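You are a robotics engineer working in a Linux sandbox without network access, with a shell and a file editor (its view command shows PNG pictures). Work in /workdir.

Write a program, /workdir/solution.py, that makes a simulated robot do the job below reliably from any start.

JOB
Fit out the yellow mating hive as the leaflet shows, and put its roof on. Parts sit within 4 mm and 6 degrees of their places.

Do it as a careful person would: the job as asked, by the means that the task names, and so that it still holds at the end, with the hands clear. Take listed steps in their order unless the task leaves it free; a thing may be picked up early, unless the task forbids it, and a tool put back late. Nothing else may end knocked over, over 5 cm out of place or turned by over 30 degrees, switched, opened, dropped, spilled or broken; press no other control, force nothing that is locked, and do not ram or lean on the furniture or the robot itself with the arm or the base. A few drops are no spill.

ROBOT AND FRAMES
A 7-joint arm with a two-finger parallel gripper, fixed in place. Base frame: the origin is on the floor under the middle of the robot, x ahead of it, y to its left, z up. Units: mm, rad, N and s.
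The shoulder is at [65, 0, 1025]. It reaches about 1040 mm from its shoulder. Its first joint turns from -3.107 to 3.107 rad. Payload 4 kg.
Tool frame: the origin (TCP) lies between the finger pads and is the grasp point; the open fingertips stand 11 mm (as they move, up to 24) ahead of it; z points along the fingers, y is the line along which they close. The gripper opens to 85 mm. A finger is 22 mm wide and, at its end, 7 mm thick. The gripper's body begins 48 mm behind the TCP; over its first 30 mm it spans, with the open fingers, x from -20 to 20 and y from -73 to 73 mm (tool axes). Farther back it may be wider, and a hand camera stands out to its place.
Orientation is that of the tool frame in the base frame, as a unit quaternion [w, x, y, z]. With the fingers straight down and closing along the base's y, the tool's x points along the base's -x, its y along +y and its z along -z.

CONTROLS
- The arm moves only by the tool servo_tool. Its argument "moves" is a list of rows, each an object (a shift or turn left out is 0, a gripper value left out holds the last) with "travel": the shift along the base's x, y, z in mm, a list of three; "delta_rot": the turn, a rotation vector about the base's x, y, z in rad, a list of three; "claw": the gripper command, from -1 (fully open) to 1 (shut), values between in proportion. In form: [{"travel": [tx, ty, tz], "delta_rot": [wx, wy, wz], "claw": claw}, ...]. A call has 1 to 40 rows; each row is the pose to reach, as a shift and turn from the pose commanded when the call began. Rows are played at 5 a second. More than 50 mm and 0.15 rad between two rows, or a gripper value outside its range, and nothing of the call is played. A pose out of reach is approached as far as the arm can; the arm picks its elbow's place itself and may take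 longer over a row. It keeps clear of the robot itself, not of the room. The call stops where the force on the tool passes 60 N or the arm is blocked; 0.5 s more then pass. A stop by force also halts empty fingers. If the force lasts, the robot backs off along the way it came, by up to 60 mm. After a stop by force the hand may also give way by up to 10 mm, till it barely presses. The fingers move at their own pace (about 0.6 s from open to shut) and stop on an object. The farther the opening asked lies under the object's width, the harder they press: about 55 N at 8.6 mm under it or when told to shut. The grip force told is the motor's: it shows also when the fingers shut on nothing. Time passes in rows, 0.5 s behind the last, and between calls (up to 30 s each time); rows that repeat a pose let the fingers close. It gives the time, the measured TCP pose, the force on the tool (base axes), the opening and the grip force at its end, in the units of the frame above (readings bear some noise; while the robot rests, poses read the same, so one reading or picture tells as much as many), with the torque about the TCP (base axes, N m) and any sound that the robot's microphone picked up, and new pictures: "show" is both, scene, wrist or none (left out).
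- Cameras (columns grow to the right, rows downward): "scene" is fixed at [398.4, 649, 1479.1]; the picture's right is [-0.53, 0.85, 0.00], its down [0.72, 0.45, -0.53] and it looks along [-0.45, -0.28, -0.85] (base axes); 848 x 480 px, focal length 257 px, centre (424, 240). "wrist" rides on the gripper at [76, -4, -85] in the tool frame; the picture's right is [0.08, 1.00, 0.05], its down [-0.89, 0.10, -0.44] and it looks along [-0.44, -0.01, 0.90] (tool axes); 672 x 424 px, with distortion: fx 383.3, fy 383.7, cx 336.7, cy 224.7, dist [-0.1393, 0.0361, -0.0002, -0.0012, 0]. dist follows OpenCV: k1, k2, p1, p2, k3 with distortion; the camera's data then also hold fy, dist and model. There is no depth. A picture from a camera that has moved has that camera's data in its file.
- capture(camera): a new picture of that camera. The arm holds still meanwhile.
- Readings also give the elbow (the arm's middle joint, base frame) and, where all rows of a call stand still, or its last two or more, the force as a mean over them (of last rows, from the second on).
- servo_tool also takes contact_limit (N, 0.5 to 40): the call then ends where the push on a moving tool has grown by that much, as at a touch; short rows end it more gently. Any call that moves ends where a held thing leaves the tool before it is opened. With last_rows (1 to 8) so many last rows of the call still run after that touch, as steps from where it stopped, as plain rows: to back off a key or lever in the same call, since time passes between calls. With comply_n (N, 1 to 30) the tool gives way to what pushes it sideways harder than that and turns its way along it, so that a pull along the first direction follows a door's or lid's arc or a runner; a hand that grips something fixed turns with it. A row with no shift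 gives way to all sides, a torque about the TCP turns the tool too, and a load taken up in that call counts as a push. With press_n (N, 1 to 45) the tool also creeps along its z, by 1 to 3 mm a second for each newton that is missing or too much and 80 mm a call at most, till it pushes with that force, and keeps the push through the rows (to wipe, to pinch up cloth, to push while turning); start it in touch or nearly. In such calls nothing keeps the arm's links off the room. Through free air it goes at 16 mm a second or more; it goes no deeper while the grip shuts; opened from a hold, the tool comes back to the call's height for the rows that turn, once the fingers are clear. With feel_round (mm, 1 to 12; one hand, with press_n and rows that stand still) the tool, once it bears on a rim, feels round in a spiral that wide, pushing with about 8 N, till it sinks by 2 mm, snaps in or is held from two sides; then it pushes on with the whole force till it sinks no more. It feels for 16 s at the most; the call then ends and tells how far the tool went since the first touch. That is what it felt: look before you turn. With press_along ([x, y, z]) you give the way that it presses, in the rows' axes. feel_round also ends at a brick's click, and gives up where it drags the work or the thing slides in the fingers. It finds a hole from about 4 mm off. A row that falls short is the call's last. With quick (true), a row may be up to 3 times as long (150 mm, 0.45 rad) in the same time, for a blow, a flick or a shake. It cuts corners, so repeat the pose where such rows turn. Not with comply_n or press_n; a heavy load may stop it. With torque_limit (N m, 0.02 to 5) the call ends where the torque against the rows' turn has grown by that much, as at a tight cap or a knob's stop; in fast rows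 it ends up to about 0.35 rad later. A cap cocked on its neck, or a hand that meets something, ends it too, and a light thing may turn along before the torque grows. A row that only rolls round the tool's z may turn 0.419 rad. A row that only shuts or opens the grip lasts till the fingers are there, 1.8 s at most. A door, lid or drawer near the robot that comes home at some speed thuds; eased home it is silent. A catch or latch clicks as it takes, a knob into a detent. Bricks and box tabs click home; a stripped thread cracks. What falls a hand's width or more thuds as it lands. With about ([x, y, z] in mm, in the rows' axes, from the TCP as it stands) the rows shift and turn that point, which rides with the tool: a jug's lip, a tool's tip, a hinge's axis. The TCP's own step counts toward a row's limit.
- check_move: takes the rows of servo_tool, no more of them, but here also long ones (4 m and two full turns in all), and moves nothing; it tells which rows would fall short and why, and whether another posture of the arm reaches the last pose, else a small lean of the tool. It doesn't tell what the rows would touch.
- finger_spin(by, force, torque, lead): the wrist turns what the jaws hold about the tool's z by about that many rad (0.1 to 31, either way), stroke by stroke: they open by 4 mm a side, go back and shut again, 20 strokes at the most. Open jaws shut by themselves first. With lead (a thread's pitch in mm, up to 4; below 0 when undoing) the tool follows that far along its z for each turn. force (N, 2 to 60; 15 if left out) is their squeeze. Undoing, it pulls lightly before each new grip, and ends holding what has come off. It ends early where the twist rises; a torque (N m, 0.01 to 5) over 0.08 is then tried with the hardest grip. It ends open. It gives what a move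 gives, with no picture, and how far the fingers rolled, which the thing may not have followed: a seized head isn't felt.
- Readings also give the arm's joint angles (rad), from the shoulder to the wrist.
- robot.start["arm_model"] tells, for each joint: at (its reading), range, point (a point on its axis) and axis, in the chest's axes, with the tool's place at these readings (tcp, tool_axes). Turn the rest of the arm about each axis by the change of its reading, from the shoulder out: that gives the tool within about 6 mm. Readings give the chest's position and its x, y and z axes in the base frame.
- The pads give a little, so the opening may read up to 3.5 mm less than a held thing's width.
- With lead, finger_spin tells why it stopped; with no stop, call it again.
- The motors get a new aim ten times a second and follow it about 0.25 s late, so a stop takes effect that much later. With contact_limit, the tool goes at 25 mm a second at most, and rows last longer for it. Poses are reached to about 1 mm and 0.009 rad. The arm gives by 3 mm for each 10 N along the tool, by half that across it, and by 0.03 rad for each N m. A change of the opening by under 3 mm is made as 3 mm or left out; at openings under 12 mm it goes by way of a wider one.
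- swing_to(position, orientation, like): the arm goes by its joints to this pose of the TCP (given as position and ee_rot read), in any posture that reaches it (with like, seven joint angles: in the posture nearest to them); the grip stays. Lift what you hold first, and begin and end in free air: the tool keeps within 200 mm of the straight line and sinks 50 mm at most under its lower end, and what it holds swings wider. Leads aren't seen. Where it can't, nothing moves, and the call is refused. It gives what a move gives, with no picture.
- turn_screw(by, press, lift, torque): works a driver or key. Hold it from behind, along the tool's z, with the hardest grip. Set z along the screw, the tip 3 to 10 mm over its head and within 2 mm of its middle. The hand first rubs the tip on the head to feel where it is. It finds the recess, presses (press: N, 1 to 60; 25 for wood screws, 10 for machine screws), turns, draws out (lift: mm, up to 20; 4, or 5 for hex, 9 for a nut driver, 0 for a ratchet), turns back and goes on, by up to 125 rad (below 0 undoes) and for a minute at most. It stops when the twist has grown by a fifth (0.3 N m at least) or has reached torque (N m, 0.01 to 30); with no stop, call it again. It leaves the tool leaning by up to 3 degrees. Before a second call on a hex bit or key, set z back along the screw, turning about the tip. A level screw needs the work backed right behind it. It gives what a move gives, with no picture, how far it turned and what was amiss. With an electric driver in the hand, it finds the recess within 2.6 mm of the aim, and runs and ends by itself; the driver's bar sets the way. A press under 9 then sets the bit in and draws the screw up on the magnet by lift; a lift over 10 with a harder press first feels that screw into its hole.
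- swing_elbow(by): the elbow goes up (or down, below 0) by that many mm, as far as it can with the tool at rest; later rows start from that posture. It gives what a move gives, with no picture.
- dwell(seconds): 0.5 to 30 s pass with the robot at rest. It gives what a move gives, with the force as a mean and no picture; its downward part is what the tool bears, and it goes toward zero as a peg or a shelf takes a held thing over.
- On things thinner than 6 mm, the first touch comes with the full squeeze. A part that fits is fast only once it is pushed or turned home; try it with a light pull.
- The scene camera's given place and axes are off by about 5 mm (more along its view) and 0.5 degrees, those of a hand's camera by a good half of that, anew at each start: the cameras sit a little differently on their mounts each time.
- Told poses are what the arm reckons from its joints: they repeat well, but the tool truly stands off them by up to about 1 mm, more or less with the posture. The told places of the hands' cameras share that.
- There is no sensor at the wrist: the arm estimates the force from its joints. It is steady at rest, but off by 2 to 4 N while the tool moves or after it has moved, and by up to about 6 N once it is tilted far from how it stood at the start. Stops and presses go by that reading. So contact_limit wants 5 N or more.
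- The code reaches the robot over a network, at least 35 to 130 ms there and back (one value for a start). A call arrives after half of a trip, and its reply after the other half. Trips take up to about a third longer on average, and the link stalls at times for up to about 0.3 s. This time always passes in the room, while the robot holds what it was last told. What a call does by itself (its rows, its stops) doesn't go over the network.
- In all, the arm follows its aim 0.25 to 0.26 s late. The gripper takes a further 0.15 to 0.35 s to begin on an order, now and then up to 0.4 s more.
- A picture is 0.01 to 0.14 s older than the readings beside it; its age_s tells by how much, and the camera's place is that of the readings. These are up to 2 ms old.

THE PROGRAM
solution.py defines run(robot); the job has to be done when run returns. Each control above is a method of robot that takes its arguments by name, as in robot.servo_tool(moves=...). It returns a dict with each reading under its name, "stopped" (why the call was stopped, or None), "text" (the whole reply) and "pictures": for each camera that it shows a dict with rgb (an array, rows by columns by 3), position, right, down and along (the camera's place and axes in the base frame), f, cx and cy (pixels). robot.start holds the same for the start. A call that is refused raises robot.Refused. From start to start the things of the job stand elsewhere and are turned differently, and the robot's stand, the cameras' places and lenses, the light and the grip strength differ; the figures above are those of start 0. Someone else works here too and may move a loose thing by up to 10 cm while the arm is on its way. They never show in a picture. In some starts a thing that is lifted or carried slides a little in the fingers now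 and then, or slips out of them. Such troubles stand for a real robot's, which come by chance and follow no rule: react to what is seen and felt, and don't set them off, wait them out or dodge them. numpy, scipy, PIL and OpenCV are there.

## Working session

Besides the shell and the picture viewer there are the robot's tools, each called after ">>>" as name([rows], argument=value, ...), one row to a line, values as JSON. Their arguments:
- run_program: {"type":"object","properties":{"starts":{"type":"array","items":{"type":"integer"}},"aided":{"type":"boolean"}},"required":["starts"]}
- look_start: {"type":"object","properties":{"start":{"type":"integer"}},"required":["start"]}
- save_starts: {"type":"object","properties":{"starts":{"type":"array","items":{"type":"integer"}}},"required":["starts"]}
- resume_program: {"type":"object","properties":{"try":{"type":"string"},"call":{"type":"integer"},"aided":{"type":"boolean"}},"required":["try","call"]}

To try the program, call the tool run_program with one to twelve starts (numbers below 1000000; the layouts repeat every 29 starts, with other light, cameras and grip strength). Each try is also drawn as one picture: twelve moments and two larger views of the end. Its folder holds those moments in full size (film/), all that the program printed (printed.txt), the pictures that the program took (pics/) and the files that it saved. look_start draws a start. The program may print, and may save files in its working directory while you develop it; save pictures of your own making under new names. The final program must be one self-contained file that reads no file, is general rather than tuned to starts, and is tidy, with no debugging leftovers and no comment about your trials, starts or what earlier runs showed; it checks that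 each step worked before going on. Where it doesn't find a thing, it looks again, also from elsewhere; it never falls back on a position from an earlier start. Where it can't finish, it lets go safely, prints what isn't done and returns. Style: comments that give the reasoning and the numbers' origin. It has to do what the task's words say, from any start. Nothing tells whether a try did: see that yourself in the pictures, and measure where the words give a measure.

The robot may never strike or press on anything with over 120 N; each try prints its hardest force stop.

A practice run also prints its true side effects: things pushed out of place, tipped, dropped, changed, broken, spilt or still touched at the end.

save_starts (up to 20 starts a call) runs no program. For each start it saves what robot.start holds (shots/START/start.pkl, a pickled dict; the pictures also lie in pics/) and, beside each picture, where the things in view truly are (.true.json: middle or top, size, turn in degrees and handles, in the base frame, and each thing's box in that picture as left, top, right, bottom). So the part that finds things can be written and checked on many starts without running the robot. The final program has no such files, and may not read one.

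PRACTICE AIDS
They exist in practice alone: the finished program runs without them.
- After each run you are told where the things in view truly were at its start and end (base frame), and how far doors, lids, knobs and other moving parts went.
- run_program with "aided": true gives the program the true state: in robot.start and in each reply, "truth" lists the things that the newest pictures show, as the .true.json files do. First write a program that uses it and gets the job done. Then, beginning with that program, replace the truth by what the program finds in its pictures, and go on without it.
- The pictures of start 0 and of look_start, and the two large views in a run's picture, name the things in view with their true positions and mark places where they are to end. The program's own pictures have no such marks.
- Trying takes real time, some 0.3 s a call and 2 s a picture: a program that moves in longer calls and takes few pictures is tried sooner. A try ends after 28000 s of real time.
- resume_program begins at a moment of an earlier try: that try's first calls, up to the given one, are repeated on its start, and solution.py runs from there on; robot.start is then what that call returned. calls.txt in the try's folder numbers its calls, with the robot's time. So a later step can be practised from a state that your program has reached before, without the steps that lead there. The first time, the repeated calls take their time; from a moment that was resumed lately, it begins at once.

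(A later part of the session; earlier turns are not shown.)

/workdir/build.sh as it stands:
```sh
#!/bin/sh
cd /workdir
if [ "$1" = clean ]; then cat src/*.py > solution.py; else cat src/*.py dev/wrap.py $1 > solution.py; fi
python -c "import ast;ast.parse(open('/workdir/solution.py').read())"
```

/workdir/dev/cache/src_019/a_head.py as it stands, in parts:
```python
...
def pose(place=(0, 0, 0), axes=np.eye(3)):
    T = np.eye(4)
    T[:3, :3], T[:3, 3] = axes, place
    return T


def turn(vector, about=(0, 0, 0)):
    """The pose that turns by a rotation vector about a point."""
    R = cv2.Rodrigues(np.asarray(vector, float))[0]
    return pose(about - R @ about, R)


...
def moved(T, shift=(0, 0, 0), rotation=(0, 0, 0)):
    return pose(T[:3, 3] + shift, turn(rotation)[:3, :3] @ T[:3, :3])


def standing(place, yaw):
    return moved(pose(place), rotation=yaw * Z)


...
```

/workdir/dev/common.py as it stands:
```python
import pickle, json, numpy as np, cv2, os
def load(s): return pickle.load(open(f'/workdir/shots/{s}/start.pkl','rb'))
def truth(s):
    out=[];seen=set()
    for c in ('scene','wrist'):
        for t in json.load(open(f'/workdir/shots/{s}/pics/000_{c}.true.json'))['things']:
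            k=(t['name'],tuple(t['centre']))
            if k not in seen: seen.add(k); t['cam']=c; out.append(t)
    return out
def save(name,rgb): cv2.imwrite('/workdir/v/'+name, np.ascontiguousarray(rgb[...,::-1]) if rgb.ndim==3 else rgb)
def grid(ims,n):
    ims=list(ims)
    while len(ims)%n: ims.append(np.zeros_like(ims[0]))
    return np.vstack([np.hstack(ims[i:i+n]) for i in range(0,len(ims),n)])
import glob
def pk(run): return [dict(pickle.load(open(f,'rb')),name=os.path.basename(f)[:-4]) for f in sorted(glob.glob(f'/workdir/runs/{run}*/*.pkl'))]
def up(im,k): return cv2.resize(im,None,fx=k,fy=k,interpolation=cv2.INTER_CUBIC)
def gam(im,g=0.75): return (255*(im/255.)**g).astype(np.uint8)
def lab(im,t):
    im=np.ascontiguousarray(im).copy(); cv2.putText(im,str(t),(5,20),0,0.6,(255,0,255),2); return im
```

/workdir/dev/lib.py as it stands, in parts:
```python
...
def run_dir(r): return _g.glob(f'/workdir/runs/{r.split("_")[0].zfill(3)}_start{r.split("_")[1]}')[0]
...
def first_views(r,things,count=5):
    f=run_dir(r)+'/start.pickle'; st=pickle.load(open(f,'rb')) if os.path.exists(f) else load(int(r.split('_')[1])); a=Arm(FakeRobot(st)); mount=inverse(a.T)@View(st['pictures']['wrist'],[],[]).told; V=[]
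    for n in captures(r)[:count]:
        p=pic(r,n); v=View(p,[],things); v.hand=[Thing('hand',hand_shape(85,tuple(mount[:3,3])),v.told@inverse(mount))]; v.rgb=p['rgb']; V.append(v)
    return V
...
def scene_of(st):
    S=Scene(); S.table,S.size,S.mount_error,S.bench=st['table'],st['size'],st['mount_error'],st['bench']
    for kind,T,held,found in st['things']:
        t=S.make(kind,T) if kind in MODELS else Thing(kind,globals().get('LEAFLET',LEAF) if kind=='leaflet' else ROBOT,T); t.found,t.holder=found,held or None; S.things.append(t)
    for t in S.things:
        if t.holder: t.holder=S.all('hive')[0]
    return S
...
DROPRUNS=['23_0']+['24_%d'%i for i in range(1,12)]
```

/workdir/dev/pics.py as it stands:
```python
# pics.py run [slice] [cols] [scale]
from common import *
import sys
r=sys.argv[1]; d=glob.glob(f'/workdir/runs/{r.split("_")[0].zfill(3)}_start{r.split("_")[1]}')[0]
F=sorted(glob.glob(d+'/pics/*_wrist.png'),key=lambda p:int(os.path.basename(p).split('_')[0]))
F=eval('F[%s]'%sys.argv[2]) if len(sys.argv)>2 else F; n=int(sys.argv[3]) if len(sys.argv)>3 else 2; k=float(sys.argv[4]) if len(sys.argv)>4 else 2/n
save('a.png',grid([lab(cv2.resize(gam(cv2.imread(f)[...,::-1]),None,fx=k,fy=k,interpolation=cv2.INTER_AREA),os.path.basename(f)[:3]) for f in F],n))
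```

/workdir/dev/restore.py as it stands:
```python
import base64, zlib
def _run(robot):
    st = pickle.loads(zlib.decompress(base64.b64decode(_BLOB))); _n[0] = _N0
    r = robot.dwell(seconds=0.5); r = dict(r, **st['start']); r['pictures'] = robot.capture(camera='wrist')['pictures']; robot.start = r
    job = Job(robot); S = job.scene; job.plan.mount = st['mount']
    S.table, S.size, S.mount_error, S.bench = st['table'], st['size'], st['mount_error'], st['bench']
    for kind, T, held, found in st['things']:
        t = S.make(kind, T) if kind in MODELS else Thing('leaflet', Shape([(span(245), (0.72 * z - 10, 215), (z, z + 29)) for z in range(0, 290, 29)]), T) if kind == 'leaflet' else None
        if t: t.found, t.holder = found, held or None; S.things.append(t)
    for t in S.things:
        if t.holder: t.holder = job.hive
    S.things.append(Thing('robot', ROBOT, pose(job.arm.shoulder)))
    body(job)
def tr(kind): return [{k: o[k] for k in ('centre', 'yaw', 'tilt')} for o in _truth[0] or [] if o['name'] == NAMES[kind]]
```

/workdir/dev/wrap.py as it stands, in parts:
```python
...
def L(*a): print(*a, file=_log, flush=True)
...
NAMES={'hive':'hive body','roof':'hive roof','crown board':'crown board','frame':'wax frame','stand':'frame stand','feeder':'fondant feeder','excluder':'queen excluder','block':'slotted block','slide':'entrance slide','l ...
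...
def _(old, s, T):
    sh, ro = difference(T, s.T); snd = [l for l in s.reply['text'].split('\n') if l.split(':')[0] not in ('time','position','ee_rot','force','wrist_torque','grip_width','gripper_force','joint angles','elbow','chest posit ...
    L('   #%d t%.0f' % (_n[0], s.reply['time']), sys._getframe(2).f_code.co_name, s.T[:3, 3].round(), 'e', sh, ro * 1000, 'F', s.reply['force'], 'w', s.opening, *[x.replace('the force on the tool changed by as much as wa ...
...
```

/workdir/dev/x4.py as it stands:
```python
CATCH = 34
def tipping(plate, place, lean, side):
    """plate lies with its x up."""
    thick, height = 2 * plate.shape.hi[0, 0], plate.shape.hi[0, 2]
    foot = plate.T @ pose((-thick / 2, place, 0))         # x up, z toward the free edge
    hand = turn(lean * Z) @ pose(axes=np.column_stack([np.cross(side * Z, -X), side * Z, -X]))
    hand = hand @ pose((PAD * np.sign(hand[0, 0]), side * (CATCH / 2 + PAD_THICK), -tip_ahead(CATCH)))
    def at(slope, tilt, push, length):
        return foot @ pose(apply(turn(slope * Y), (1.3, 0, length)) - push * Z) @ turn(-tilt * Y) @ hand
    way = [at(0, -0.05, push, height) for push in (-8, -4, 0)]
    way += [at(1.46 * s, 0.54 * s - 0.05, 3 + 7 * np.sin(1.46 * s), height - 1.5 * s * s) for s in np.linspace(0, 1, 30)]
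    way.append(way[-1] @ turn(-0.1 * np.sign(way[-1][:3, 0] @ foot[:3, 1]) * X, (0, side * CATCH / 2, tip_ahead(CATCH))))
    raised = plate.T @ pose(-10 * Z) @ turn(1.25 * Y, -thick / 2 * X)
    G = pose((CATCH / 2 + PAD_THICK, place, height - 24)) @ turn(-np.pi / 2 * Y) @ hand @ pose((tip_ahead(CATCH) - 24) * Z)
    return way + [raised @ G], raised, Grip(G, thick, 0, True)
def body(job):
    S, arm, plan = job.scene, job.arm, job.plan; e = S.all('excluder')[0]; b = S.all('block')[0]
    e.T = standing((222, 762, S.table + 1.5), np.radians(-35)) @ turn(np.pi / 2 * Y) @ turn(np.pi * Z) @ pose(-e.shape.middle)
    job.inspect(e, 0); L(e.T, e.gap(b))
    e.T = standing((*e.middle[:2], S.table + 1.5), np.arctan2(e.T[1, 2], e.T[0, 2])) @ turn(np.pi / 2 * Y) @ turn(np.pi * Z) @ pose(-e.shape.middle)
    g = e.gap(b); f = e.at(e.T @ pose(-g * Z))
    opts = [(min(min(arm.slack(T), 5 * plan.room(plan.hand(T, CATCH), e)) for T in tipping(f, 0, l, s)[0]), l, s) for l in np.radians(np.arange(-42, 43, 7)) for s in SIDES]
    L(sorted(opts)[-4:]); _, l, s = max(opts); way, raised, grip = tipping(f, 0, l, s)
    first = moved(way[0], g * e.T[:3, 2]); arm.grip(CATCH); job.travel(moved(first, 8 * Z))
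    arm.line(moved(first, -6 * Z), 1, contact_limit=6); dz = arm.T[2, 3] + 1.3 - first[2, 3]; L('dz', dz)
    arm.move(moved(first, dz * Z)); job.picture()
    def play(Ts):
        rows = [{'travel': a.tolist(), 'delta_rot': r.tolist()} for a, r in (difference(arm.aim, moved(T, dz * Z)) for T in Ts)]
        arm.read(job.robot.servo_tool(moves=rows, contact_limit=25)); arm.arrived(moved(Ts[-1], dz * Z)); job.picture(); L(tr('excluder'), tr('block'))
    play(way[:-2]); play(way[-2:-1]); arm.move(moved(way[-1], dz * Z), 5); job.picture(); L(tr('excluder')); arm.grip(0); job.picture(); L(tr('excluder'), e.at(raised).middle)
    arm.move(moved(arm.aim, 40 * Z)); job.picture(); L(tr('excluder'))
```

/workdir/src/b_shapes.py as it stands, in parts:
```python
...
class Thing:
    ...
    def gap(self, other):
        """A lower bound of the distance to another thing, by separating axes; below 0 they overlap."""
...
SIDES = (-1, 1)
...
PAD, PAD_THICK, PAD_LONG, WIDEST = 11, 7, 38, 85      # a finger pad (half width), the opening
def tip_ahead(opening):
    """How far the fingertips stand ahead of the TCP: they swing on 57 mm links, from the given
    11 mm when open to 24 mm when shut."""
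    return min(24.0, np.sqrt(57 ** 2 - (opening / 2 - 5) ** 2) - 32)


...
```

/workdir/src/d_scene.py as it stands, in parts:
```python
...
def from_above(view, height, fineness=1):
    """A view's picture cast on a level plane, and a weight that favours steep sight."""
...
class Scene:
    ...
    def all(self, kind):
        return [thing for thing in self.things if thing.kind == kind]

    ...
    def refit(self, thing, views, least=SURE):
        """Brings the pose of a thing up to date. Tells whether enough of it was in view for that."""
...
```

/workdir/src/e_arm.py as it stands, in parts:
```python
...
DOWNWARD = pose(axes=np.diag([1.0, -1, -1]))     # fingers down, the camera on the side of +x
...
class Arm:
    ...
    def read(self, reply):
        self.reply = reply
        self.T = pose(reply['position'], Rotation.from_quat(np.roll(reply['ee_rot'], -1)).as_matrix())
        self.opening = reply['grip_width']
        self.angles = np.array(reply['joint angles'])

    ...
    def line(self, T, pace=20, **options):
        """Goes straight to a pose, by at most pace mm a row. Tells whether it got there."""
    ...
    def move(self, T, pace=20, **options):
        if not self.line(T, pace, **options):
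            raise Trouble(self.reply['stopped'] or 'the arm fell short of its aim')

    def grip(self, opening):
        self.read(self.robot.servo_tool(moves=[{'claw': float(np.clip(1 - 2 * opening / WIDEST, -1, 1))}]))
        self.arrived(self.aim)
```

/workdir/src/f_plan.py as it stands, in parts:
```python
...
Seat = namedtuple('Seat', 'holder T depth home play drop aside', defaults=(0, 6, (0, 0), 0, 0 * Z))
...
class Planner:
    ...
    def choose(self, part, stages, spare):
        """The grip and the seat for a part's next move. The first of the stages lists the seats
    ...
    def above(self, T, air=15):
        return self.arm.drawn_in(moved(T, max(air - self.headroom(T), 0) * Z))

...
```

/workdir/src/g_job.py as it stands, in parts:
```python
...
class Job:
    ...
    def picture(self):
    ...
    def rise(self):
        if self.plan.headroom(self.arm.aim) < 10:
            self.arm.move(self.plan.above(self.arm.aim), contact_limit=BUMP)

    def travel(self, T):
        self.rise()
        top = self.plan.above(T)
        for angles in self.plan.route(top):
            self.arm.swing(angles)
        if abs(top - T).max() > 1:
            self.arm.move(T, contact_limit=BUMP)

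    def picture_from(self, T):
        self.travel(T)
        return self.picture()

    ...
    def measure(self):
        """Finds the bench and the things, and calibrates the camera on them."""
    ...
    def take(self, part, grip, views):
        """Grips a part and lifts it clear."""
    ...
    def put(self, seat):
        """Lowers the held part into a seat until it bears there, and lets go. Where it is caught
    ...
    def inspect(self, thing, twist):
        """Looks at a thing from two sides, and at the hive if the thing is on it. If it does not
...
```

```bash
cd /workdir/dev && cut -c1-220 ../runs/026*/log.txt | tail -34; python pics.py 26_0 -6: 3 0.6
```

```text
   #57 t155 swing [ 250.  713.  931.] e [ 0.1  0.4 -0.1] [ 1.2  2.8 -0.4] F [0.4, -2.2, -0.8] w 85.3
   #59 t160 swing [ 232.  724.  916.] e [-0.4 -0.6 -0.1] [ 1.4 -2.   0. ] F [0.4, 0.7, -1.0] w 85.3
   #60 t164 swing [ 215.  738.  913.] e [-0.1  0.3 -0.2] [ 1.7  4.  -1.7] F [-0.5, -1.5, -1.3] w 85.3
  fit0 excluder r.inspect [58, 61] 0.78(128) 0.83(122) [0.6 -0.4 0.2 | 0.3 0.1 0.2] ERR 0.4,0.2,1.4/60.2 tilt 90
[[ -0.   -0.6   0.8 183.8]
 [ -0.   -0.8  -0.6 788.9]
 [  1.   -0.    0.  746.4]
 [  0.    0.    0.    1. ]] 18.689515608961386
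[(np.float64(-17.385609907579074), np.float64(0.4886921905584123), 1), (np.float64(-14.55226688514847), np.float64(0.12217304763960307), 1), (np.float64(23.277885618705454), np.float64(0.24434609527920614), 1), (np.float
   #62 t167 grip [ 215.  738.  913.] e [-0.1  0.3  0. ] [ 1.7  4.  -1.7] F [-0.7, -1.8, -0.8] w 33.6
   #63 t169 swing [ 287.  719.  903.] e [ 0.1 -0.4  0.3] [-2.   0.8 -1.5] F [0.8, -1.7, -1.4] w 33.6
   #64 t175 line [ 287.  720.  780.] e [ 0.   0.2 -0.7] [-2.   0.8 -1.5] F [-1.8, -2.0, -0.9] w 33.6
   #65 t178 line [ 287.  720.  770.] e [-0.2  0.5  3. ] [-0.3  1.7 -1.2] F [-0.9, -4.4, 3.8] w 33.6
dz -1.6931629018006333
   #66 t179 line [ 287.  720.  770.] e [-0.3  0.1 -0.9] [-3.   2.6 -1.4] F [0.9, -2.7, -0.7] w 33.6
   #68 t187 play [ 196.  782.  847.] e [ 0.4 -0.2  0.2] [-0.8 -4.3 -3.3] F [0.0, -1.8, -0.5] w 33.6
[{'centre': [204.0, 775.0, 745.0], 'yaw': -34.0, 'tilt': 90}] [{'centre': [110.0, 789.0, 757.0], 'yaw': -34.0, 'tilt': 0}]
   #70 t188 play [ 199.  781.  846.] e [ 0.4  0.2 -0.2] [-2.8 -0.2  0.7] F [-0.2, -1.3, -0.1] w 33.6
[{'centre': [204.0, 775.0, 745.0], 'yaw': -34.0, 'tilt': 90}] [{'centre': [110.0, 789.0, 757.0], 'yaw': -34.0, 'tilt': 0}]
   #72 t190 line [ 185.  790.  835.] e [-0.3  0.1  0.1] [-1.6  0.7 -2.3] F [1.0, -0.7, -1.0] w 33.6
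[{'centre': [204.0, 775.0, 745.0], 'yaw': -34.0, 'tilt': 90}]
   #74 t192 grip [ 185.  790.  834.] e [ 0.3  0.3 -0.4] [-1.6  0.7 -2.3] F [0.9, -2.2, 0.2] w 0.0
[{'centre': [204.0, 775.0, 745.0], 'yaw': -34.0, 'tilt': 90}] [ 171.3  797.6  789.4]
   #76 t193 line [ 185.  790.  875.] e [-0.1  0.2  0.5] [-1.6  0.7 -2.3] F [0.9, -0.3, -0.4] w 0.0
[{'centre': [204.0, 775.0, 745.0], 'yaw': -34.0, 'tilt': 90}]
END real 29 cpu 2 calls 77
```

View /workdir/v/a.png

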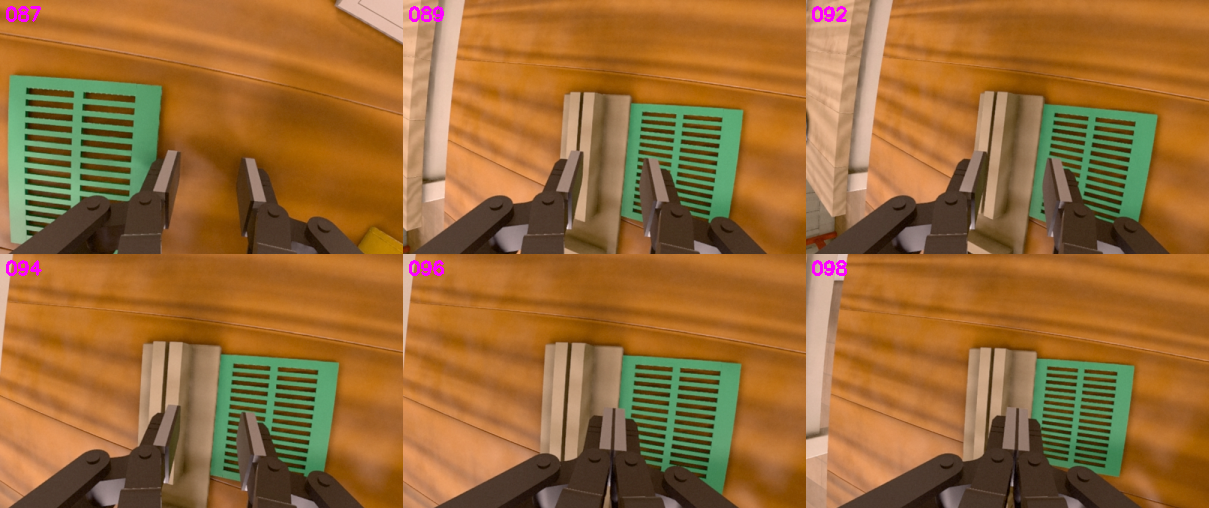

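```bash
cd /workdir/dev && python - <<'E'
s=open('x4.py').read()
s=s.replace("for s in np.linspace(0, 1, 30)]","for s in np.linspace(0, 1, 30) ** 1.7]").replace("3 + 7 * np.sin(1.46 * s)","3 + 14 * np.sin(1.46 * s) ** 0.6")
s=s[:s.index("    play(way[:-2])")]+'''    play(way[:8]); play(way[8:12]); play(way[12:18]); play(way[18:25]); play(way[25:-2]); play(way[-2:-1])
'''
open('x5.py','w').write(s)
E
export OMP_NUM_THREADS=1; python mkres.py 25_0 54 x5.py
```

```text
state at 54
```

>>> resume_program(try="025_start0", call=54, aided=true)

```text
start 0: the program ran to its end; ended at 193 s after 25 calls; force stops 0; side effects: none; picture: runs/027_start0/film.png
truly, at the start (base frame, mm): hive body middle [354.0, 497.0, 800.0], turned -60.0 degrees; wax frame middle [109.0, 611.0, 808.0], turned 155.0 degrees; wax frame middle [158.0, 589.0, 808.0], turned 155.0 degrees; wax frame middle [206.0, 567.0, 808.0], turned 155.0 degrees; queen excluder middle [137.0, 821.0, 796.0], turned -35.0 degrees; entrance slide middle [-52.0, 607.0, 747.0], turned 53.0 degrees; fondant feeder middle [688.0, 114.0, 788.0], turned -15.0 degrees; crown board middle [518.0, 184.0, 753.0], turned 140.0 degrees; hive roof middle [609.0, 362.0, 769.0], turned -38.0 degrees; frame stand middle [158.0, 589.0, 794.0], turned -25.0 degrees
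truly, at the end (base frame, mm): hive body middle [354.0, 497.0, 800.0], turned -60.0 degrees; wax frame middle [109.0, 611.0, 808.0], turned 155.0 degrees; wax frame middle [206.0, 567.0, 808.0], turned 155.0 degrees; queen excluder middle [203.0, 775.0, 745.0], turned -34.0 degrees; entrance slide middle [-52.0, 607.0, 747.0], turned 53.0 degrees; fondant feeder middle [688.0, 114.0, 788.0], turned -15.0 degrees; crown board middle [518.0, 184.0, 753.0], turned 140.0 degrees; hive roof middle [609.0, 362.0, 769.0], turned -38.0 degrees; slotted block middle [110.0, 789.0, 757.0], turned -34.0 degrees; frame stand middle [158.0, 589.0, 794.0], turned -25.0 degrees; mating hive leaflet middle [598.0, 674.0, 867.0], turned -52.0 degrees
```

```bash
cd /workdir/dev && cut -c1-220 ../runs/027*/log.txt | tail -16; python pics.py 27_0 -6: 3 0.5
```

```text
   #65 t179 line [ 288.  720.  770.] e [ 0.3  0.1  3.3] [ 0.  -0.6  3.2] F [-0.5, -0.6, 0.7] w 33.6 stopped in row 15: TOUCH
dz -1.3931629018006788
   #66 t180 line [ 288.  720.  771.] e [ 0.1  0.2 -0.4] [ 0.  -0.6  3.2] F [0.0, -1.2, -0.5] w 33.6
   #68 t183 play [ 261.  738.  776.] e [ 0.  -0.  -0.2] [-2.4 -0.2  1.8] F [0.5, -0.3, -0.9] w 33.6
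[{'centre': [203.0, 775.0, 745.0], 'yaw': -34.0, 'tilt': 90}] [{'centre': [110.0, 789.0, 757.0], 'yaw': -34.0, 'tilt': 0}]
   #70 t184 play [ 259.  739.  786.] e [ 0.1 -0.1  0.2] [-2.4 -1.4  2.2] F [-0.9, -1.8, -1.0] w 33.6
[{'centre': [203.0, 775.0, 745.0], 'yaw': -34.0, 'tilt': 90}] [{'centre': [110.0, 789.0, 757.0], 'yaw': -34.0, 'tilt': 0}]
   #72 t186 play [ 252.  744.  806.] e [-0.3  0.1 -0.2] [-0.7 -3.   0.8] F [0.6, -1.3, -1.5] w 33.6
[{'centre': [203.0, 775.0, 745.0], 'yaw': -34.0, 'tilt': 90}] [{'centre': [110.0, 789.0, 757.0], 'yaw': -34.0, 'tilt': 0}]
   #74 t188 play [ 232.  758.  833.] e [-0.5  0.1  0.6] [-2.2 -1.7 -3.8] F [-0.2, -1.4, -0.3] w 33.6
[{'centre': [203.0, 775.0, 745.0], 'yaw': -34.0, 'tilt': 90}] [{'centre': [110.0, 789.0, 757.0], 'yaw': -34.0, 'tilt': 0}]
   #76 t192 play [ 190.  786.  846.] e [ 0.1 -0.2 -0.2] [ 4.1 -0.2 -1.5] F [-1.9, -1.2, 0.1] w 33.6
[{'centre': [203.0, 775.0, 745.0], 'yaw': -34.0, 'tilt': 90}] [{'centre': [110.0, 789.0, 757.0], 'yaw': -34.0, 'tilt': 0}]
   #78 t193 play [ 193.  785.  847.] e [ 0.2  0.2  0.1] [ 3.7 -3.1 -2. ] F [0.5, -0.3, -0.9] w 33.6
[{'centre': [203.0, 775.0, 745.0], 'yaw': -34.0, 'tilt': 90}] [{'centre': [110.0, 789.0, 757.0], 'yaw': -34.0, 'tilt': 0}]
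END real 33 cpu 2 calls 79
```

```bash
cd /workdir/dev && grep -h "touch h\|slack" ../runs/02[012]*/log.txt; grep -h "MEASURED" -A2 ../runs/025*/log.txt; python - <<'E'
s=open('x5.py').read()
s=s.replace("side * (CATCH / 2 + PAD_THICK), -tip_ahead(CATCH)))","-side * (CATCH / 2), -tip_ahead(CATCH)))").replace("at(0, -0.05, push","at(0, 0.15, push").replace("0.54 * s - 0.05","0.15")
s=s[:s.index("    play(way[:8])")]+'''    play(way[:8]); play(way[8:12]); play(way[12:18])
'''
open('x6.py','w').write(s)
E
export OMP_NUM_THREADS=1; python mkres.py 25_0 54 x6.py
```

```text
slack 23.636340303666543 54.01957897303011
touch h -0.84
MEASURED table 744.4 size 0.9678 (216.8) mount [-1.0 3.1 -1.0 | 0.1 -0.1 -0.1] 
   roof [ 608.8  362.2  769.9] 142 ERR -0.2,0.2,0.9/0.2 tilt 0 
   crown board [ 517.6  184.7  753.7] 140 ERR -0.4,0.7,0.7/0.3 tilt 0 
state at 54
```

>>> resume_program(try="025_start0", call=54, aided=true)

```text
start 0: the program ran to its end; ended at 186 s after 19 calls; force stops 0; side effects: none; picture: runs/028_start0/film.png
truly, at the start (base frame, mm): hive body middle [354.0, 497.0, 800.0], turned -60.0 degrees; wax frame middle [109.0, 611.0, 808.0], turned 155.0 degrees; wax frame middle [158.0, 589.0, 808.0], turned 155.0 degrees; wax frame middle [206.0, 567.0, 808.0], turned 155.0 degrees; queen excluder middle [137.0, 821.0, 796.0], turned -35.0 degrees; entrance slide middle [-52.0, 607.0, 747.0], turned 53.0 degrees; fondant feeder middle [688.0, 114.0, 788.0], turned -15.0 degrees; crown board middle [518.0, 184.0, 753.0], turned 140.0 degrees; hive roof middle [609.0, 362.0, 769.0], turned -38.0 degrees; frame stand middle [158.0, 589.0, 794.0], turned -25.0 degrees
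truly, at the end (base frame, mm): hive body middle [354.0, 497.0, 800.0], turned -60.0 degrees; wax frame middle [109.0, 611.0, 808.0], turned 155.0 degrees; wax frame middle [158.0, 589.0, 808.0], turned 155.0 degrees; wax frame middle [206.0, 567.0, 808.0], turned 155.0 degrees; queen excluder middle [203.0, 773.0, 745.0], turned -34.0 degrees; entrance slide middle [-52.0, 607.0, 747.0], turned 53.0 degrees; fondant feeder middle [688.0, 114.0, 788.0], turned -15.0 degrees; crown board middle [518.0, 184.0, 753.0], turned 140.0 degrees; hive roof middle [609.0, 362.0, 769.0], turned -38.0 degrees; slotted block middle [111.0, 789.0, 757.0], turned -34.0 degrees; frame stand middle [158.0, 589.0, 794.0], turned -25.0 degrees; mating hive leaflet middle [598.0, 674.0, 867.0], turned -52.0 degrees
```

```bash
cd /workdir/dev && cut -c1-220 ../runs/028*/log.txt | tail -10
```

```text
   #65 t179 line [ 258.  740.  772.] e [-0.  -0.1  4.1] [-1.7 -4.1  1.3] F [0.3, -1.3, 0.4] w 33.6 stopped in row 15: TOUCH
dz -0.5737648569009934
   #66 t180 line [ 258.  740.  773.] e [-0.1 -0.1 -0.5] [-0.9 -1.5  1.9] F [0.8, -0.4, -0.8] w 33.6
   #68 t182 play [ 232.  758.  777.] e [ 0.1 -0.6 -0.9] [-0.9 -1.5  1.9] F [-0.3, -1.0, -1.2] w 33.6
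[{'centre': [203.0, 773.0, 745.0], 'yaw': -34.0, 'tilt': 90}] [{'centre': [111.0, 789.0, 757.0], 'yaw': -34.0, 'tilt': 0}]
   #70 t184 play [ 228.  760.  789.] e [-0.2 -0.   0.4] [ 1.8 -2.3  1.8] F [-0.4, -1.9, -2.2] w 33.6
[{'centre': [203.0, 773.0, 745.0], 'yaw': -34.0, 'tilt': 90}] [{'centre': [111.0, 789.0, 757.0], 'yaw': -34.0, 'tilt': 0}]
   #72 t186 play [ 219.  767.  812.] e [-0.5  0.1 -0.3] [ 1.8 -2.3  1.8] F [0.4, -1.6, -0.9] w 33.6
[{'centre': [203.0, 773.0, 745.0], 'yaw': -34.0, 'tilt': 90}] [{'centre': [111.0, 789.0, 757.0], 'yaw': -34.0, 'tilt': 0}]
END real 24 cpu 2 calls 73
```

```bash
cd /workdir/dev && python - <<'E'
s=open('x5.py').read()
s=s.replace("at(0, -0.05, push","at(0, -0.33, push").replace("0.54 * s - 0.05","0.33 * s - 0.33").replace("plate.shape.hi[0, 2]","112 * 0.9678")
s=s.replace("    g = e.gap(b); f = e.at(e.T @ pose(-g * Z))","""    g = e.gap(S.all('stand')[0]); L('gap', g)
    E = max([e.T @ turn(q * np.pi / 2 * X, e.shape.middle) @ pose(-7.5 * 0.9678 * Z) for q in SIDES], key=lambda T: T[1, 2]); f = e.at(E @ pose(-g * Z)); e.T = E""").replace("tr('block')","tr('stand')")
s=s[:s.index("    play(way[:8])")]+'''    arm.move(moved(way[0], dz * Z), 3); play(way[:8]); play(way[8:12]); play(way[12:18]); play(way[18:-2])
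'''
open('x6.py','w').write(s)
E
export OMP_NUM_THREADS=1; python mkres.py 25_0 54 x6.py
```

```text
state at 54
```

>>> resume_program(try="025_start0", call=54, aided=true)

```text
start 0: the program ran to its end; ended at 200 s after 25 calls; force stops 0; side effects: the hand isn't clear of nuc frame; picture: runs/029_start0/film.png
truly, at the start (base frame, mm): hive body middle [354.0, 497.0, 800.0], turned -60.0 degrees; wax frame middle [109.0, 611.0, 808.0], turned 155.0 degrees; wax frame middle [158.0, 589.0, 808.0], turned 155.0 degrees; wax frame middle [206.0, 567.0, 808.0], turned 155.0 degrees; queen excluder middle [137.0, 821.0, 796.0], turned -35.0 degrees; entrance slide middle [-52.0, 607.0, 747.0], turned 53.0 degrees; fondant feeder middle [688.0, 114.0, 788.0], turned -15.0 degrees; crown board middle [518.0, 184.0, 753.0], turned 140.0 degrees; hive roof middle [609.0, 362.0, 769.0], turned -38.0 degrees; frame stand middle [158.0, 589.0, 794.0], turned -25.0 degrees
truly, at the end (base frame, mm): hive body middle [354.0, 497.0, 800.0], turned -60.0 degrees; wax frame middle [109.0, 611.0, 808.0], turned 155.0 degrees; wax frame middle [158.0, 589.0, 808.0], turned 155.0 degrees; wax frame middle [206.0, 567.0, 808.0], turned 155.0 degrees; queen excluder middle [190.0, 717.0, 745.0], turned -35.0 degrees; entrance slide middle [-52.0, 607.0, 747.0], turned 53.0 degrees; fondant feeder middle [688.0, 114.0, 788.0], turned -15.0 degrees; crown board middle [518.0, 184.0, 753.0], turned 140.0 degrees; hive roof middle [609.0, 362.0, 769.0], turned -38.0 degrees; frame stand middle [158.0, 589.0, 794.0], turned -25.0 degrees; slotted block middle [113.0, 788.0, 757.0], turned -34.0 degrees; mating hive leaflet middle [598.0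, 674.0, 867.0], turned -52.0 degrees
```

```bash
cd /workdir/dev && cut -c1-220 ../runs/029*/log.txt | tail -16
```

```text
   #65 t174 swing [ 261.  804.  947.] e [-0.2 -0.1 -0.4] [-0.1  2.2 -3.3] F [0.1, -0.7, -0.1] w 33.6
   #66 t175 swing [ 265.  813.  908.] e [-0.4 -0.2  0.9] [ 1.7  1.7 -3.7] F [1.8, -0.8, -2.2] w 33.6
   #67 t181 line [ 270.  823.  786.] e [-0.3  0.3  0.1] [-0.1  2.2 -3.3] F [0.8, -1.1, -0.7] w 33.6
   #68 t184 line [ 270.  822.  775.] e [-0.2 -0.   2.8] [-0.1  2.2 -3.3] F [0.5, -1.4, 3.6] w 33.6
dz -1.8671012259434292
   #69 t185 line [ 270.  822.  775.] e [-0.2 -0.2 -1. ] [-2.4  0.8 -3.3] F [-0.3, -0.4, -1.2] w 33.6
   #71 t190 line [ 239.  777.  777.] e [ 0.4  0.1  0.8] [-0.1  2.2 -3.3] F [0.2, 1.3, 2.4] w 33.6
   #72 t192 play [ 231.  766.  781.] e [ 0.2 -0.4 -0.7] [ 3.7  1.7 -4.6] F [0.5, -1.3, -2.3] w 33.6
[{'centre': [190.0, 717.0, 745.0], 'yaw': -35.0, 'tilt': 90}] [{'centre': [158.0, 589.0, 794.0], 'yaw': -25.0, 'tilt': 0}]
   #74 t193 play [ 229.  764.  793.] e [ 0.1  0.1  0.1] [-2.7 -1.8 -3.3] F [-1.2, -0.8, -2.1] w 33.6
[{'centre': [190.0, 717.0, 745.0], 'yaw': -35.0, 'tilt': 90}] [{'centre': [158.0, 589.0, 794.0], 'yaw': -25.0, 'tilt': 0}]
   #76 t195 play [ 223.  756.  819.] e [-0.7  0.2 -0. ] [ 1.9 -3.1  4.7] F [1.6, -1.1, -1.5] w 33.6
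[{'centre': [190.0, 717.0, 745.0], 'yaw': -35.0, 'tilt': 90}] [{'centre': [158.0, 589.0, 794.0], 'yaw': -25.0, 'tilt': 0}]
   #78 t200 play [ 174.  684.  876.] e [ 0.2  0.4  0.8] [ 2.6  3.3  2.3] F [1.4, -2.0, -2.0] w 33.6
[{'centre': [190.0, 717.0, 745.0], 'yaw': -35.0, 'tilt': 90}] [{'centre': [158.0, 589.0, 794.0], 'yaw': -25.0, 'tilt': 0}]
END real 33 cpu 2 calls 79
```

```bash
cd /workdir/dev && grep -h "^gap\|^\[(np" ../runs/029*/log.txt | sed 's/np.float64//g' | cut -c1-300; python - <<'E'
s=open('x6.py').read()
s=s.replace("-0.33, push","-0.26, push").replace("0.33 * s - 0.33","-0.26")
s=s[:s.index("    arm.move(moved(way[0], dz * Z), 3)")]+'''    d = -E[:3, 2]; T0 = way[2]
    arm.move(moved(T0, dz * Z), 3); job.picture(); L(tr('excluder'), tr('stand'))
    play([moved(T0, a * d) for a in range(1, 11)])
    play([moved(T0, (10 + a) * d + 0.5 * a * Z) for a in np.arange(1, 5) / 2])
    play([moved(T0, (10 + a) * d + 0.5 * a * Z) for a in np.arange(5, 9) / 2])
    play([moved(T0, (10 + a) * d + 0.5 * a * Z) for a in np.arange(9, 25) / 2])
'''
open('x7.py','w').write(s)
E
export OMP_NUM_THREADS=1; python mkres.py 25_0 54 x7.py
```

```text
gap 55.18966111992211
[((-13.541982973290033), (0.4886921905584123), -1), ((-13.541982973290033), (0.4886921905584123), 1), ((-11.10396470734285), (0.7330382858376184), 1), ((-10.264565123740361), (0.6108652381980153), 1)]
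state at 54
```

>>> resume_program(try="025_start0", call=54, aided=true)

```text
start 0: the program ran to its end; ended at 180 s after 13 calls; force stops 0; side effects: none; picture: runs/030_start0/film.png
truly, at the start (base frame, mm): hive body middle [354.0, 497.0, 800.0], turned -60.0 degrees; wax frame middle [109.0, 611.0, 808.0], turned 155.0 degrees; wax frame middle [158.0, 589.0, 808.0], turned 155.0 degrees; wax frame middle [206.0, 567.0, 808.0], turned 155.0 degrees; queen excluder middle [137.0, 821.0, 796.0], turned -35.0 degrees; entrance slide middle [-52.0, 607.0, 747.0], turned 53.0 degrees; fondant feeder middle [688.0, 114.0, 788.0], turned -15.0 degrees; crown board middle [518.0, 184.0, 753.0], turned 140.0 degrees; hive roof middle [609.0, 362.0, 769.0], turned -38.0 degrees; frame stand middle [158.0, 589.0, 794.0], turned -25.0 degrees
truly, at the end (base frame, mm): hive body middle [354.0, 497.0, 800.0], turned -60.0 degrees; wax frame middle [109.0, 611.0, 808.0], turned 155.0 degrees; wax frame middle [158.0, 589.0, 808.0], turned 155.0 degrees; wax frame middle [206.0, 567.0, 808.0], turned 155.0 degrees; queen excluder middle [222.0, 762.0, 745.0], turned -35.0 degrees; entrance slide middle [-52.0, 607.0, 747.0], turned 53.0 degrees; fondant feeder middle [688.0, 114.0, 788.0], turned -15.0 degrees; crown board middle [518.0, 184.0, 753.0], turned 140.0 degrees; hive roof middle [609.0, 362.0, 769.0], turned -38.0 degrees; slotted block middle [113.0, 788.0, 757.0], turned -34.0 degrees; frame stand middle [158.0, 589.0, 794.0], turned -25.0 degrees; mating hive leaflet middle [598.0, 674.0, 867.0], turned -52.0 degrees
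CRASH
```

```bash
cd /workdir/dev && cut -c1-220 ../runs/030*/log.txt | tail -14; python - <<'E'
from common import *
F=sorted(glob.glob('../runs/030*/pics/*_wrist.png'))[-5:]
save('a.png',grid([up(gam(cv2.imread(f)[150:400,200:470,::-1]),1.6) for f in F[:3]+F[3:]],3))
E
```

```text
  File "solution.py", line 1792, in _run
    body(job)
    ~~~~^^^^^
  File "solution.py", line 1818, in body
    first = moved(way[0], g * e.T[:3, 2]); arm.grip(CATCH); job.travel(moved(first, 8 * Z))
                                                            ~~~~~~~~~~^^^^^^^^^^^^^^^^^^^^^
  File "solution.py", line 1385, in travel
    self.arm.move(T, contact_limit=BUMP)
    ~~~~~~~~~~~~~^^^^^^^^^^^^^^^^^^^^^^^
  File "solution.py", line 1046, in move
    raise Trouble(self.reply['stopped'] or 'the arm fell short of its aim')
<run_path>.Trouble: the arm fell short of its aim

END real 18 cpu 2 calls 67
```

View /workdir/v/a.png

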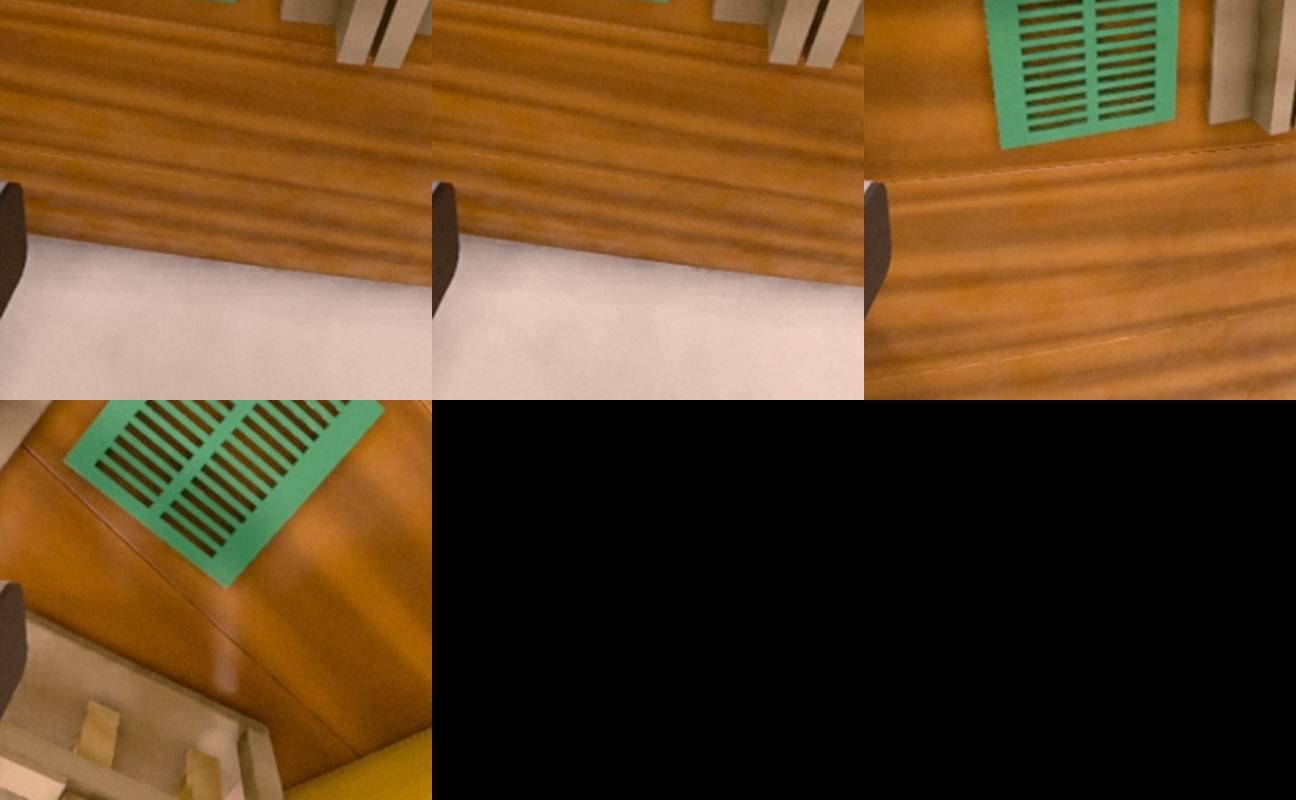

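```bash
cd /workdir && cat > dev/x8.py <<'E'
def tr(kind): return [[o[k] for k in ('centre', 'yaw', 'tilt')] for o in _truth[0] or [] if o['name'] == NAMES[kind]]
def _run(robot):
    job = Job(robot); job.measure(); S, plan, arm = job.scene, job.plan, job.arm; e = S.all('excluder')[0]; b = S.all('stand')[0]
    n = min((s * b.T[:3, 1] for s in SIDES), key=lambda n: n[1]); yaw = np.arctan2(n[1], n[0]); foot = b.T[:3, 3] + n * 69.5 * S.size
    seats = [Seat(None, standing(foot + 24 * n, yaw) @ turn(0.12 * Y) @ turn(q * Z)) for q in (0, np.pi)]
    V = job.inspect(e, 0); grip, seat = plan.choose(e, [seats], []); job.take(e, grip, V); job.put(seat); job.picture()
    def look():
        job.picture_from(plan.above(standing(e.middle, yaw + np.pi) @ DOWNWARD, 20)); c = tr('excluder')[0][0]
        e.T = standing((*c[:2], S.table + 1.5), yaw) @ turn(np.pi / 2 * Y) @ turn(np.pi * Z) @ pose(-e.shape.middle); S.refit(b, [job.view]); L('STATE', tr('excluder'), tr('stand'))
    for name, w, yy, tilt, lean in (('outer', 34, 24, -0.03, 0), ('inner', 34, -17, 0.15, 0), ('outerlean', 34, 24, -0.03, 0.35)):
        look(); g = e.gap(b); F = standing(e.middle * (1, 1, 0) + S.table * Z + 48.5 * S.size * n, yaw)
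        T0 = F @ turn(tilt * Y) @ turn(lean * X) @ turn(-np.pi / 2 * Z) @ DOWNWARD; T0 = T0 @ pose((PAD * np.sign(round(T0[2, 0], 2)), yy * np.sign(T0[:3, 1] @ n), -tip_ahead(w)))
        arm.grip(w); first = moved(T0, 8 * n); job.travel(moved(first, 8 * Z)); arm.line(moved(first, -9 * Z), 1, contact_limit=6)
        r = robot.dwell(seconds=1); dz = r['position'][2] - first[2, 3]; L('STATE', name, 'touch %.2f' % dz, r['force']); T0 = moved(T0, (dz + 0.8) * Z)
        arm.move(moved(T0, 8 * n)); arm.move(moved(T0, -(g + 3) * n), 2); job.picture(); L('STATE pushed', tr('excluder'), tr('stand'), arm.reply['force'], arm.T[2, 3] - T0[2, 3])
        arm.move(moved(T0, -(g + 9) * n + 12 * Z), 0.7); job.picture(); L('STATE lifted', tr('excluder'), tr('stand'), arm.reply['force']); arm.move(moved(arm.aim, 15 * n))
    look(); arm.grip(0); T0 = standing(e.middle + 25.5 * Z, yaw + np.pi) @ DOWNWARD; job.travel(moved(T0, 8 * Z)); arm.line(moved(T0, -9 * Z), 1, contact_limit=6)
    for d, ro in ((25 * n, 0), (40 * np.cross(Z, n), 0), (-40 * np.cross(Z, n), 0.3)):
        arm.read(robot.servo_tool(moves=[{'travel': (d * s).tolist(), 'delta_rot': [0, 0, ro * s]} for s in [0, 0, 0, *np.linspace(0, 1, 10)]], press_n=10)); arm.aim = arm.T; job.picture(); L('STATE drag', d, tr('excluder'), arm.reply['force'])
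    job.rise()
E
./build.sh dev/x8.py
```

```text
(no output)
```

>>> run_program(starts=[0], aided=true)

```text
start 0: the program ran to its end; ended at 283 s after 121 calls; force stops 0; side effects: none; picture: runs/031_start0/film.png
truly, at the start (base frame, mm): hive body middle [354.0, 497.0, 800.0], turned -60.0 degrees; wax frame middle [109.0, 611.0, 808.0], turned 155.0 degrees; wax frame middle [158.0, 589.0, 808.0], turned 155.0 degrees; wax frame middle [206.0, 567.0, 808.0], turned 155.0 degrees; queen excluder middle [137.0, 821.0, 796.0], turned -35.0 degrees; entrance slide middle [-52.0, 607.0, 747.0], turned 53.0 degrees; fondant feeder middle [688.0, 114.0, 788.0], turned -15.0 degrees; crown board middle [518.0, 184.0, 753.0], turned 140.0 degrees; hive roof middle [609.0, 362.0, 769.0], turned -38.0 degrees; frame stand middle [158.0, 589.0, 794.0], turned -25.0 degrees
truly, at the end (base frame, mm): hive body middle [354.0, 497.0, 800.0], turned -60.0 degrees; wax frame middle [114.0, 621.0, 808.0], turned 156.0 degrees; wax frame middle [162.0, 599.0, 808.0], turned 155.0 degrees; wax frame middle [210.0, 577.0, 808.0], turned 155.0 degrees; queen excluder middle [106.0, 473.0, 745.0], turned -108.0 degrees; entrance slide middle [-52.0, 607.0, 747.0], turned 53.0 degrees; fondant feeder middle [688.0, 114.0, 788.0], turned -15.0 degrees; crown board middle [518.0, 184.0, 753.0], turned 140.0 degrees; hive roof middle [609.0, 362.0, 769.0], turned -38.0 degrees; frame stand middle [162.0, 600.0, 794.0], turned -25.0 degrees; slotted block middle [114.0, 787.0, 757.0], turned -34.0 degrees
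```

```bash
cd /workdir && grep -h "STATE\|Error\|TROUBLE" runs/031*/log.txt
```

```text
STATE [[[99.0, 458.0, 745.0], -117.0, 90]] [[[158.0, 589.0, 794.0], -25.0, 0]]
STATE outer touch -8.42 [0.1, 0.1, -0.7]
STATE pushed [[[108.0, 476.0, 745.0], 61.0, 90]] [[[158.0, 589.0, 794.0], -25.0, 0]] [-0.9, -2.6, 3.2] 0.8808039437794832
STATE lifted [[[114.0, 491.0, 745.0], 66.0, 90]] [[[160.0, 595.0, 794.0], -24.0, 0]] [0.5, 0.5, -1.2]
STATE [[[114.0, 491.0, 745.0], 66.0, 90]] [[[160.0, 595.0, 794.0], -24.0, 0]]
STATE inner touch -0.49 [-0.1, -1.8, -1.0]
STATE pushed [[[115.0, 493.0, 745.0], -106.0, 90]] [[[161.0, 597.0, 794.0], -25.0, 0]] [0.5, -0.9, 0.8] -0.17638394714879269
STATE lifted [[[115.0, 493.0, 745.0], 66.0, 90]] [[[161.0, 597.0, 794.0], -24.0, 0]] [0.1, -1.6, -1.6]
STATE [[[115.0, 493.0, 745.0], 66.0, 90]] [[[161.0, 597.0, 794.0], -24.0, 0]]
STATE outerlean touch -1.36 [-0.3, -1.3, -0.2]
STATE pushed [[[116.0, 495.0, 745.0], -117.0, 90]] [[[162.0, 599.0, 794.0], -24.0, 0]] [-1.0, -1.6, -2.8] -0.21393761121532862
STATE lifted [[[116.0, 496.0, 745.0], 65.0, 90]] [[[162.0, 600.0, 794.0], -25.0, 0]] [0.5, -1.4, 0.1]
STATE [[[116.0, 496.0, 745.0], 65.0, 90]] [[[162.0, 600.0, 794.0], -25.0, 0]]
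STATE drag [-10.4 -22.7  -0. ] [[[106.0, 478.0, 745.0], -115.0, 90]] [1.7, 1.5, 9.6]
STATE drag [ 36.4 -16.7   0. ] [[[140.0, 460.0, 745.0], -97.0, 90]] [-2.3, -0.1, 9.1]
STATE drag [-36.4  16.7  -0. ] [[[109.0, 474.0, 745.0], -117.0, 90]] [3.9, -2.1, 10.9]
```

```bash
cd /workdir/dev && cat > b0.py <<'E'
from lib import *
def state_of(r):
    d=run_dir(r)
    if os.path.exists(d+'/states.pickle'):
        st=pickle.load(open(d+'/states.pickle','rb'))[0]; S=scene_of(st); return S,st
def plan_img(r):
    S,st=state_of(r); V=first_views(r,S.things)
    for v in V: v.T=v.told@S.mount_error
    Ls=[from_above(v,S.table) for v in V]
    im=np.exp(sum(c*w[...,None] for c,w in Ls)/(sum(w for c,w in Ls)[...,None]+1e-9))-25
    return S,V,gam(np.uint8(np.clip(im,0,255)))
if __name__=='__main__':
    save('a.png',grid([lab(cv2.resize(plan_img(r)[2][::-1][:480,170:],None,fx=.75,fy=.75,interpolation=cv2.INTER_AREA),r) for r in DROPRUNS],4))
E
python b0.py
```

```text
(no output)
```

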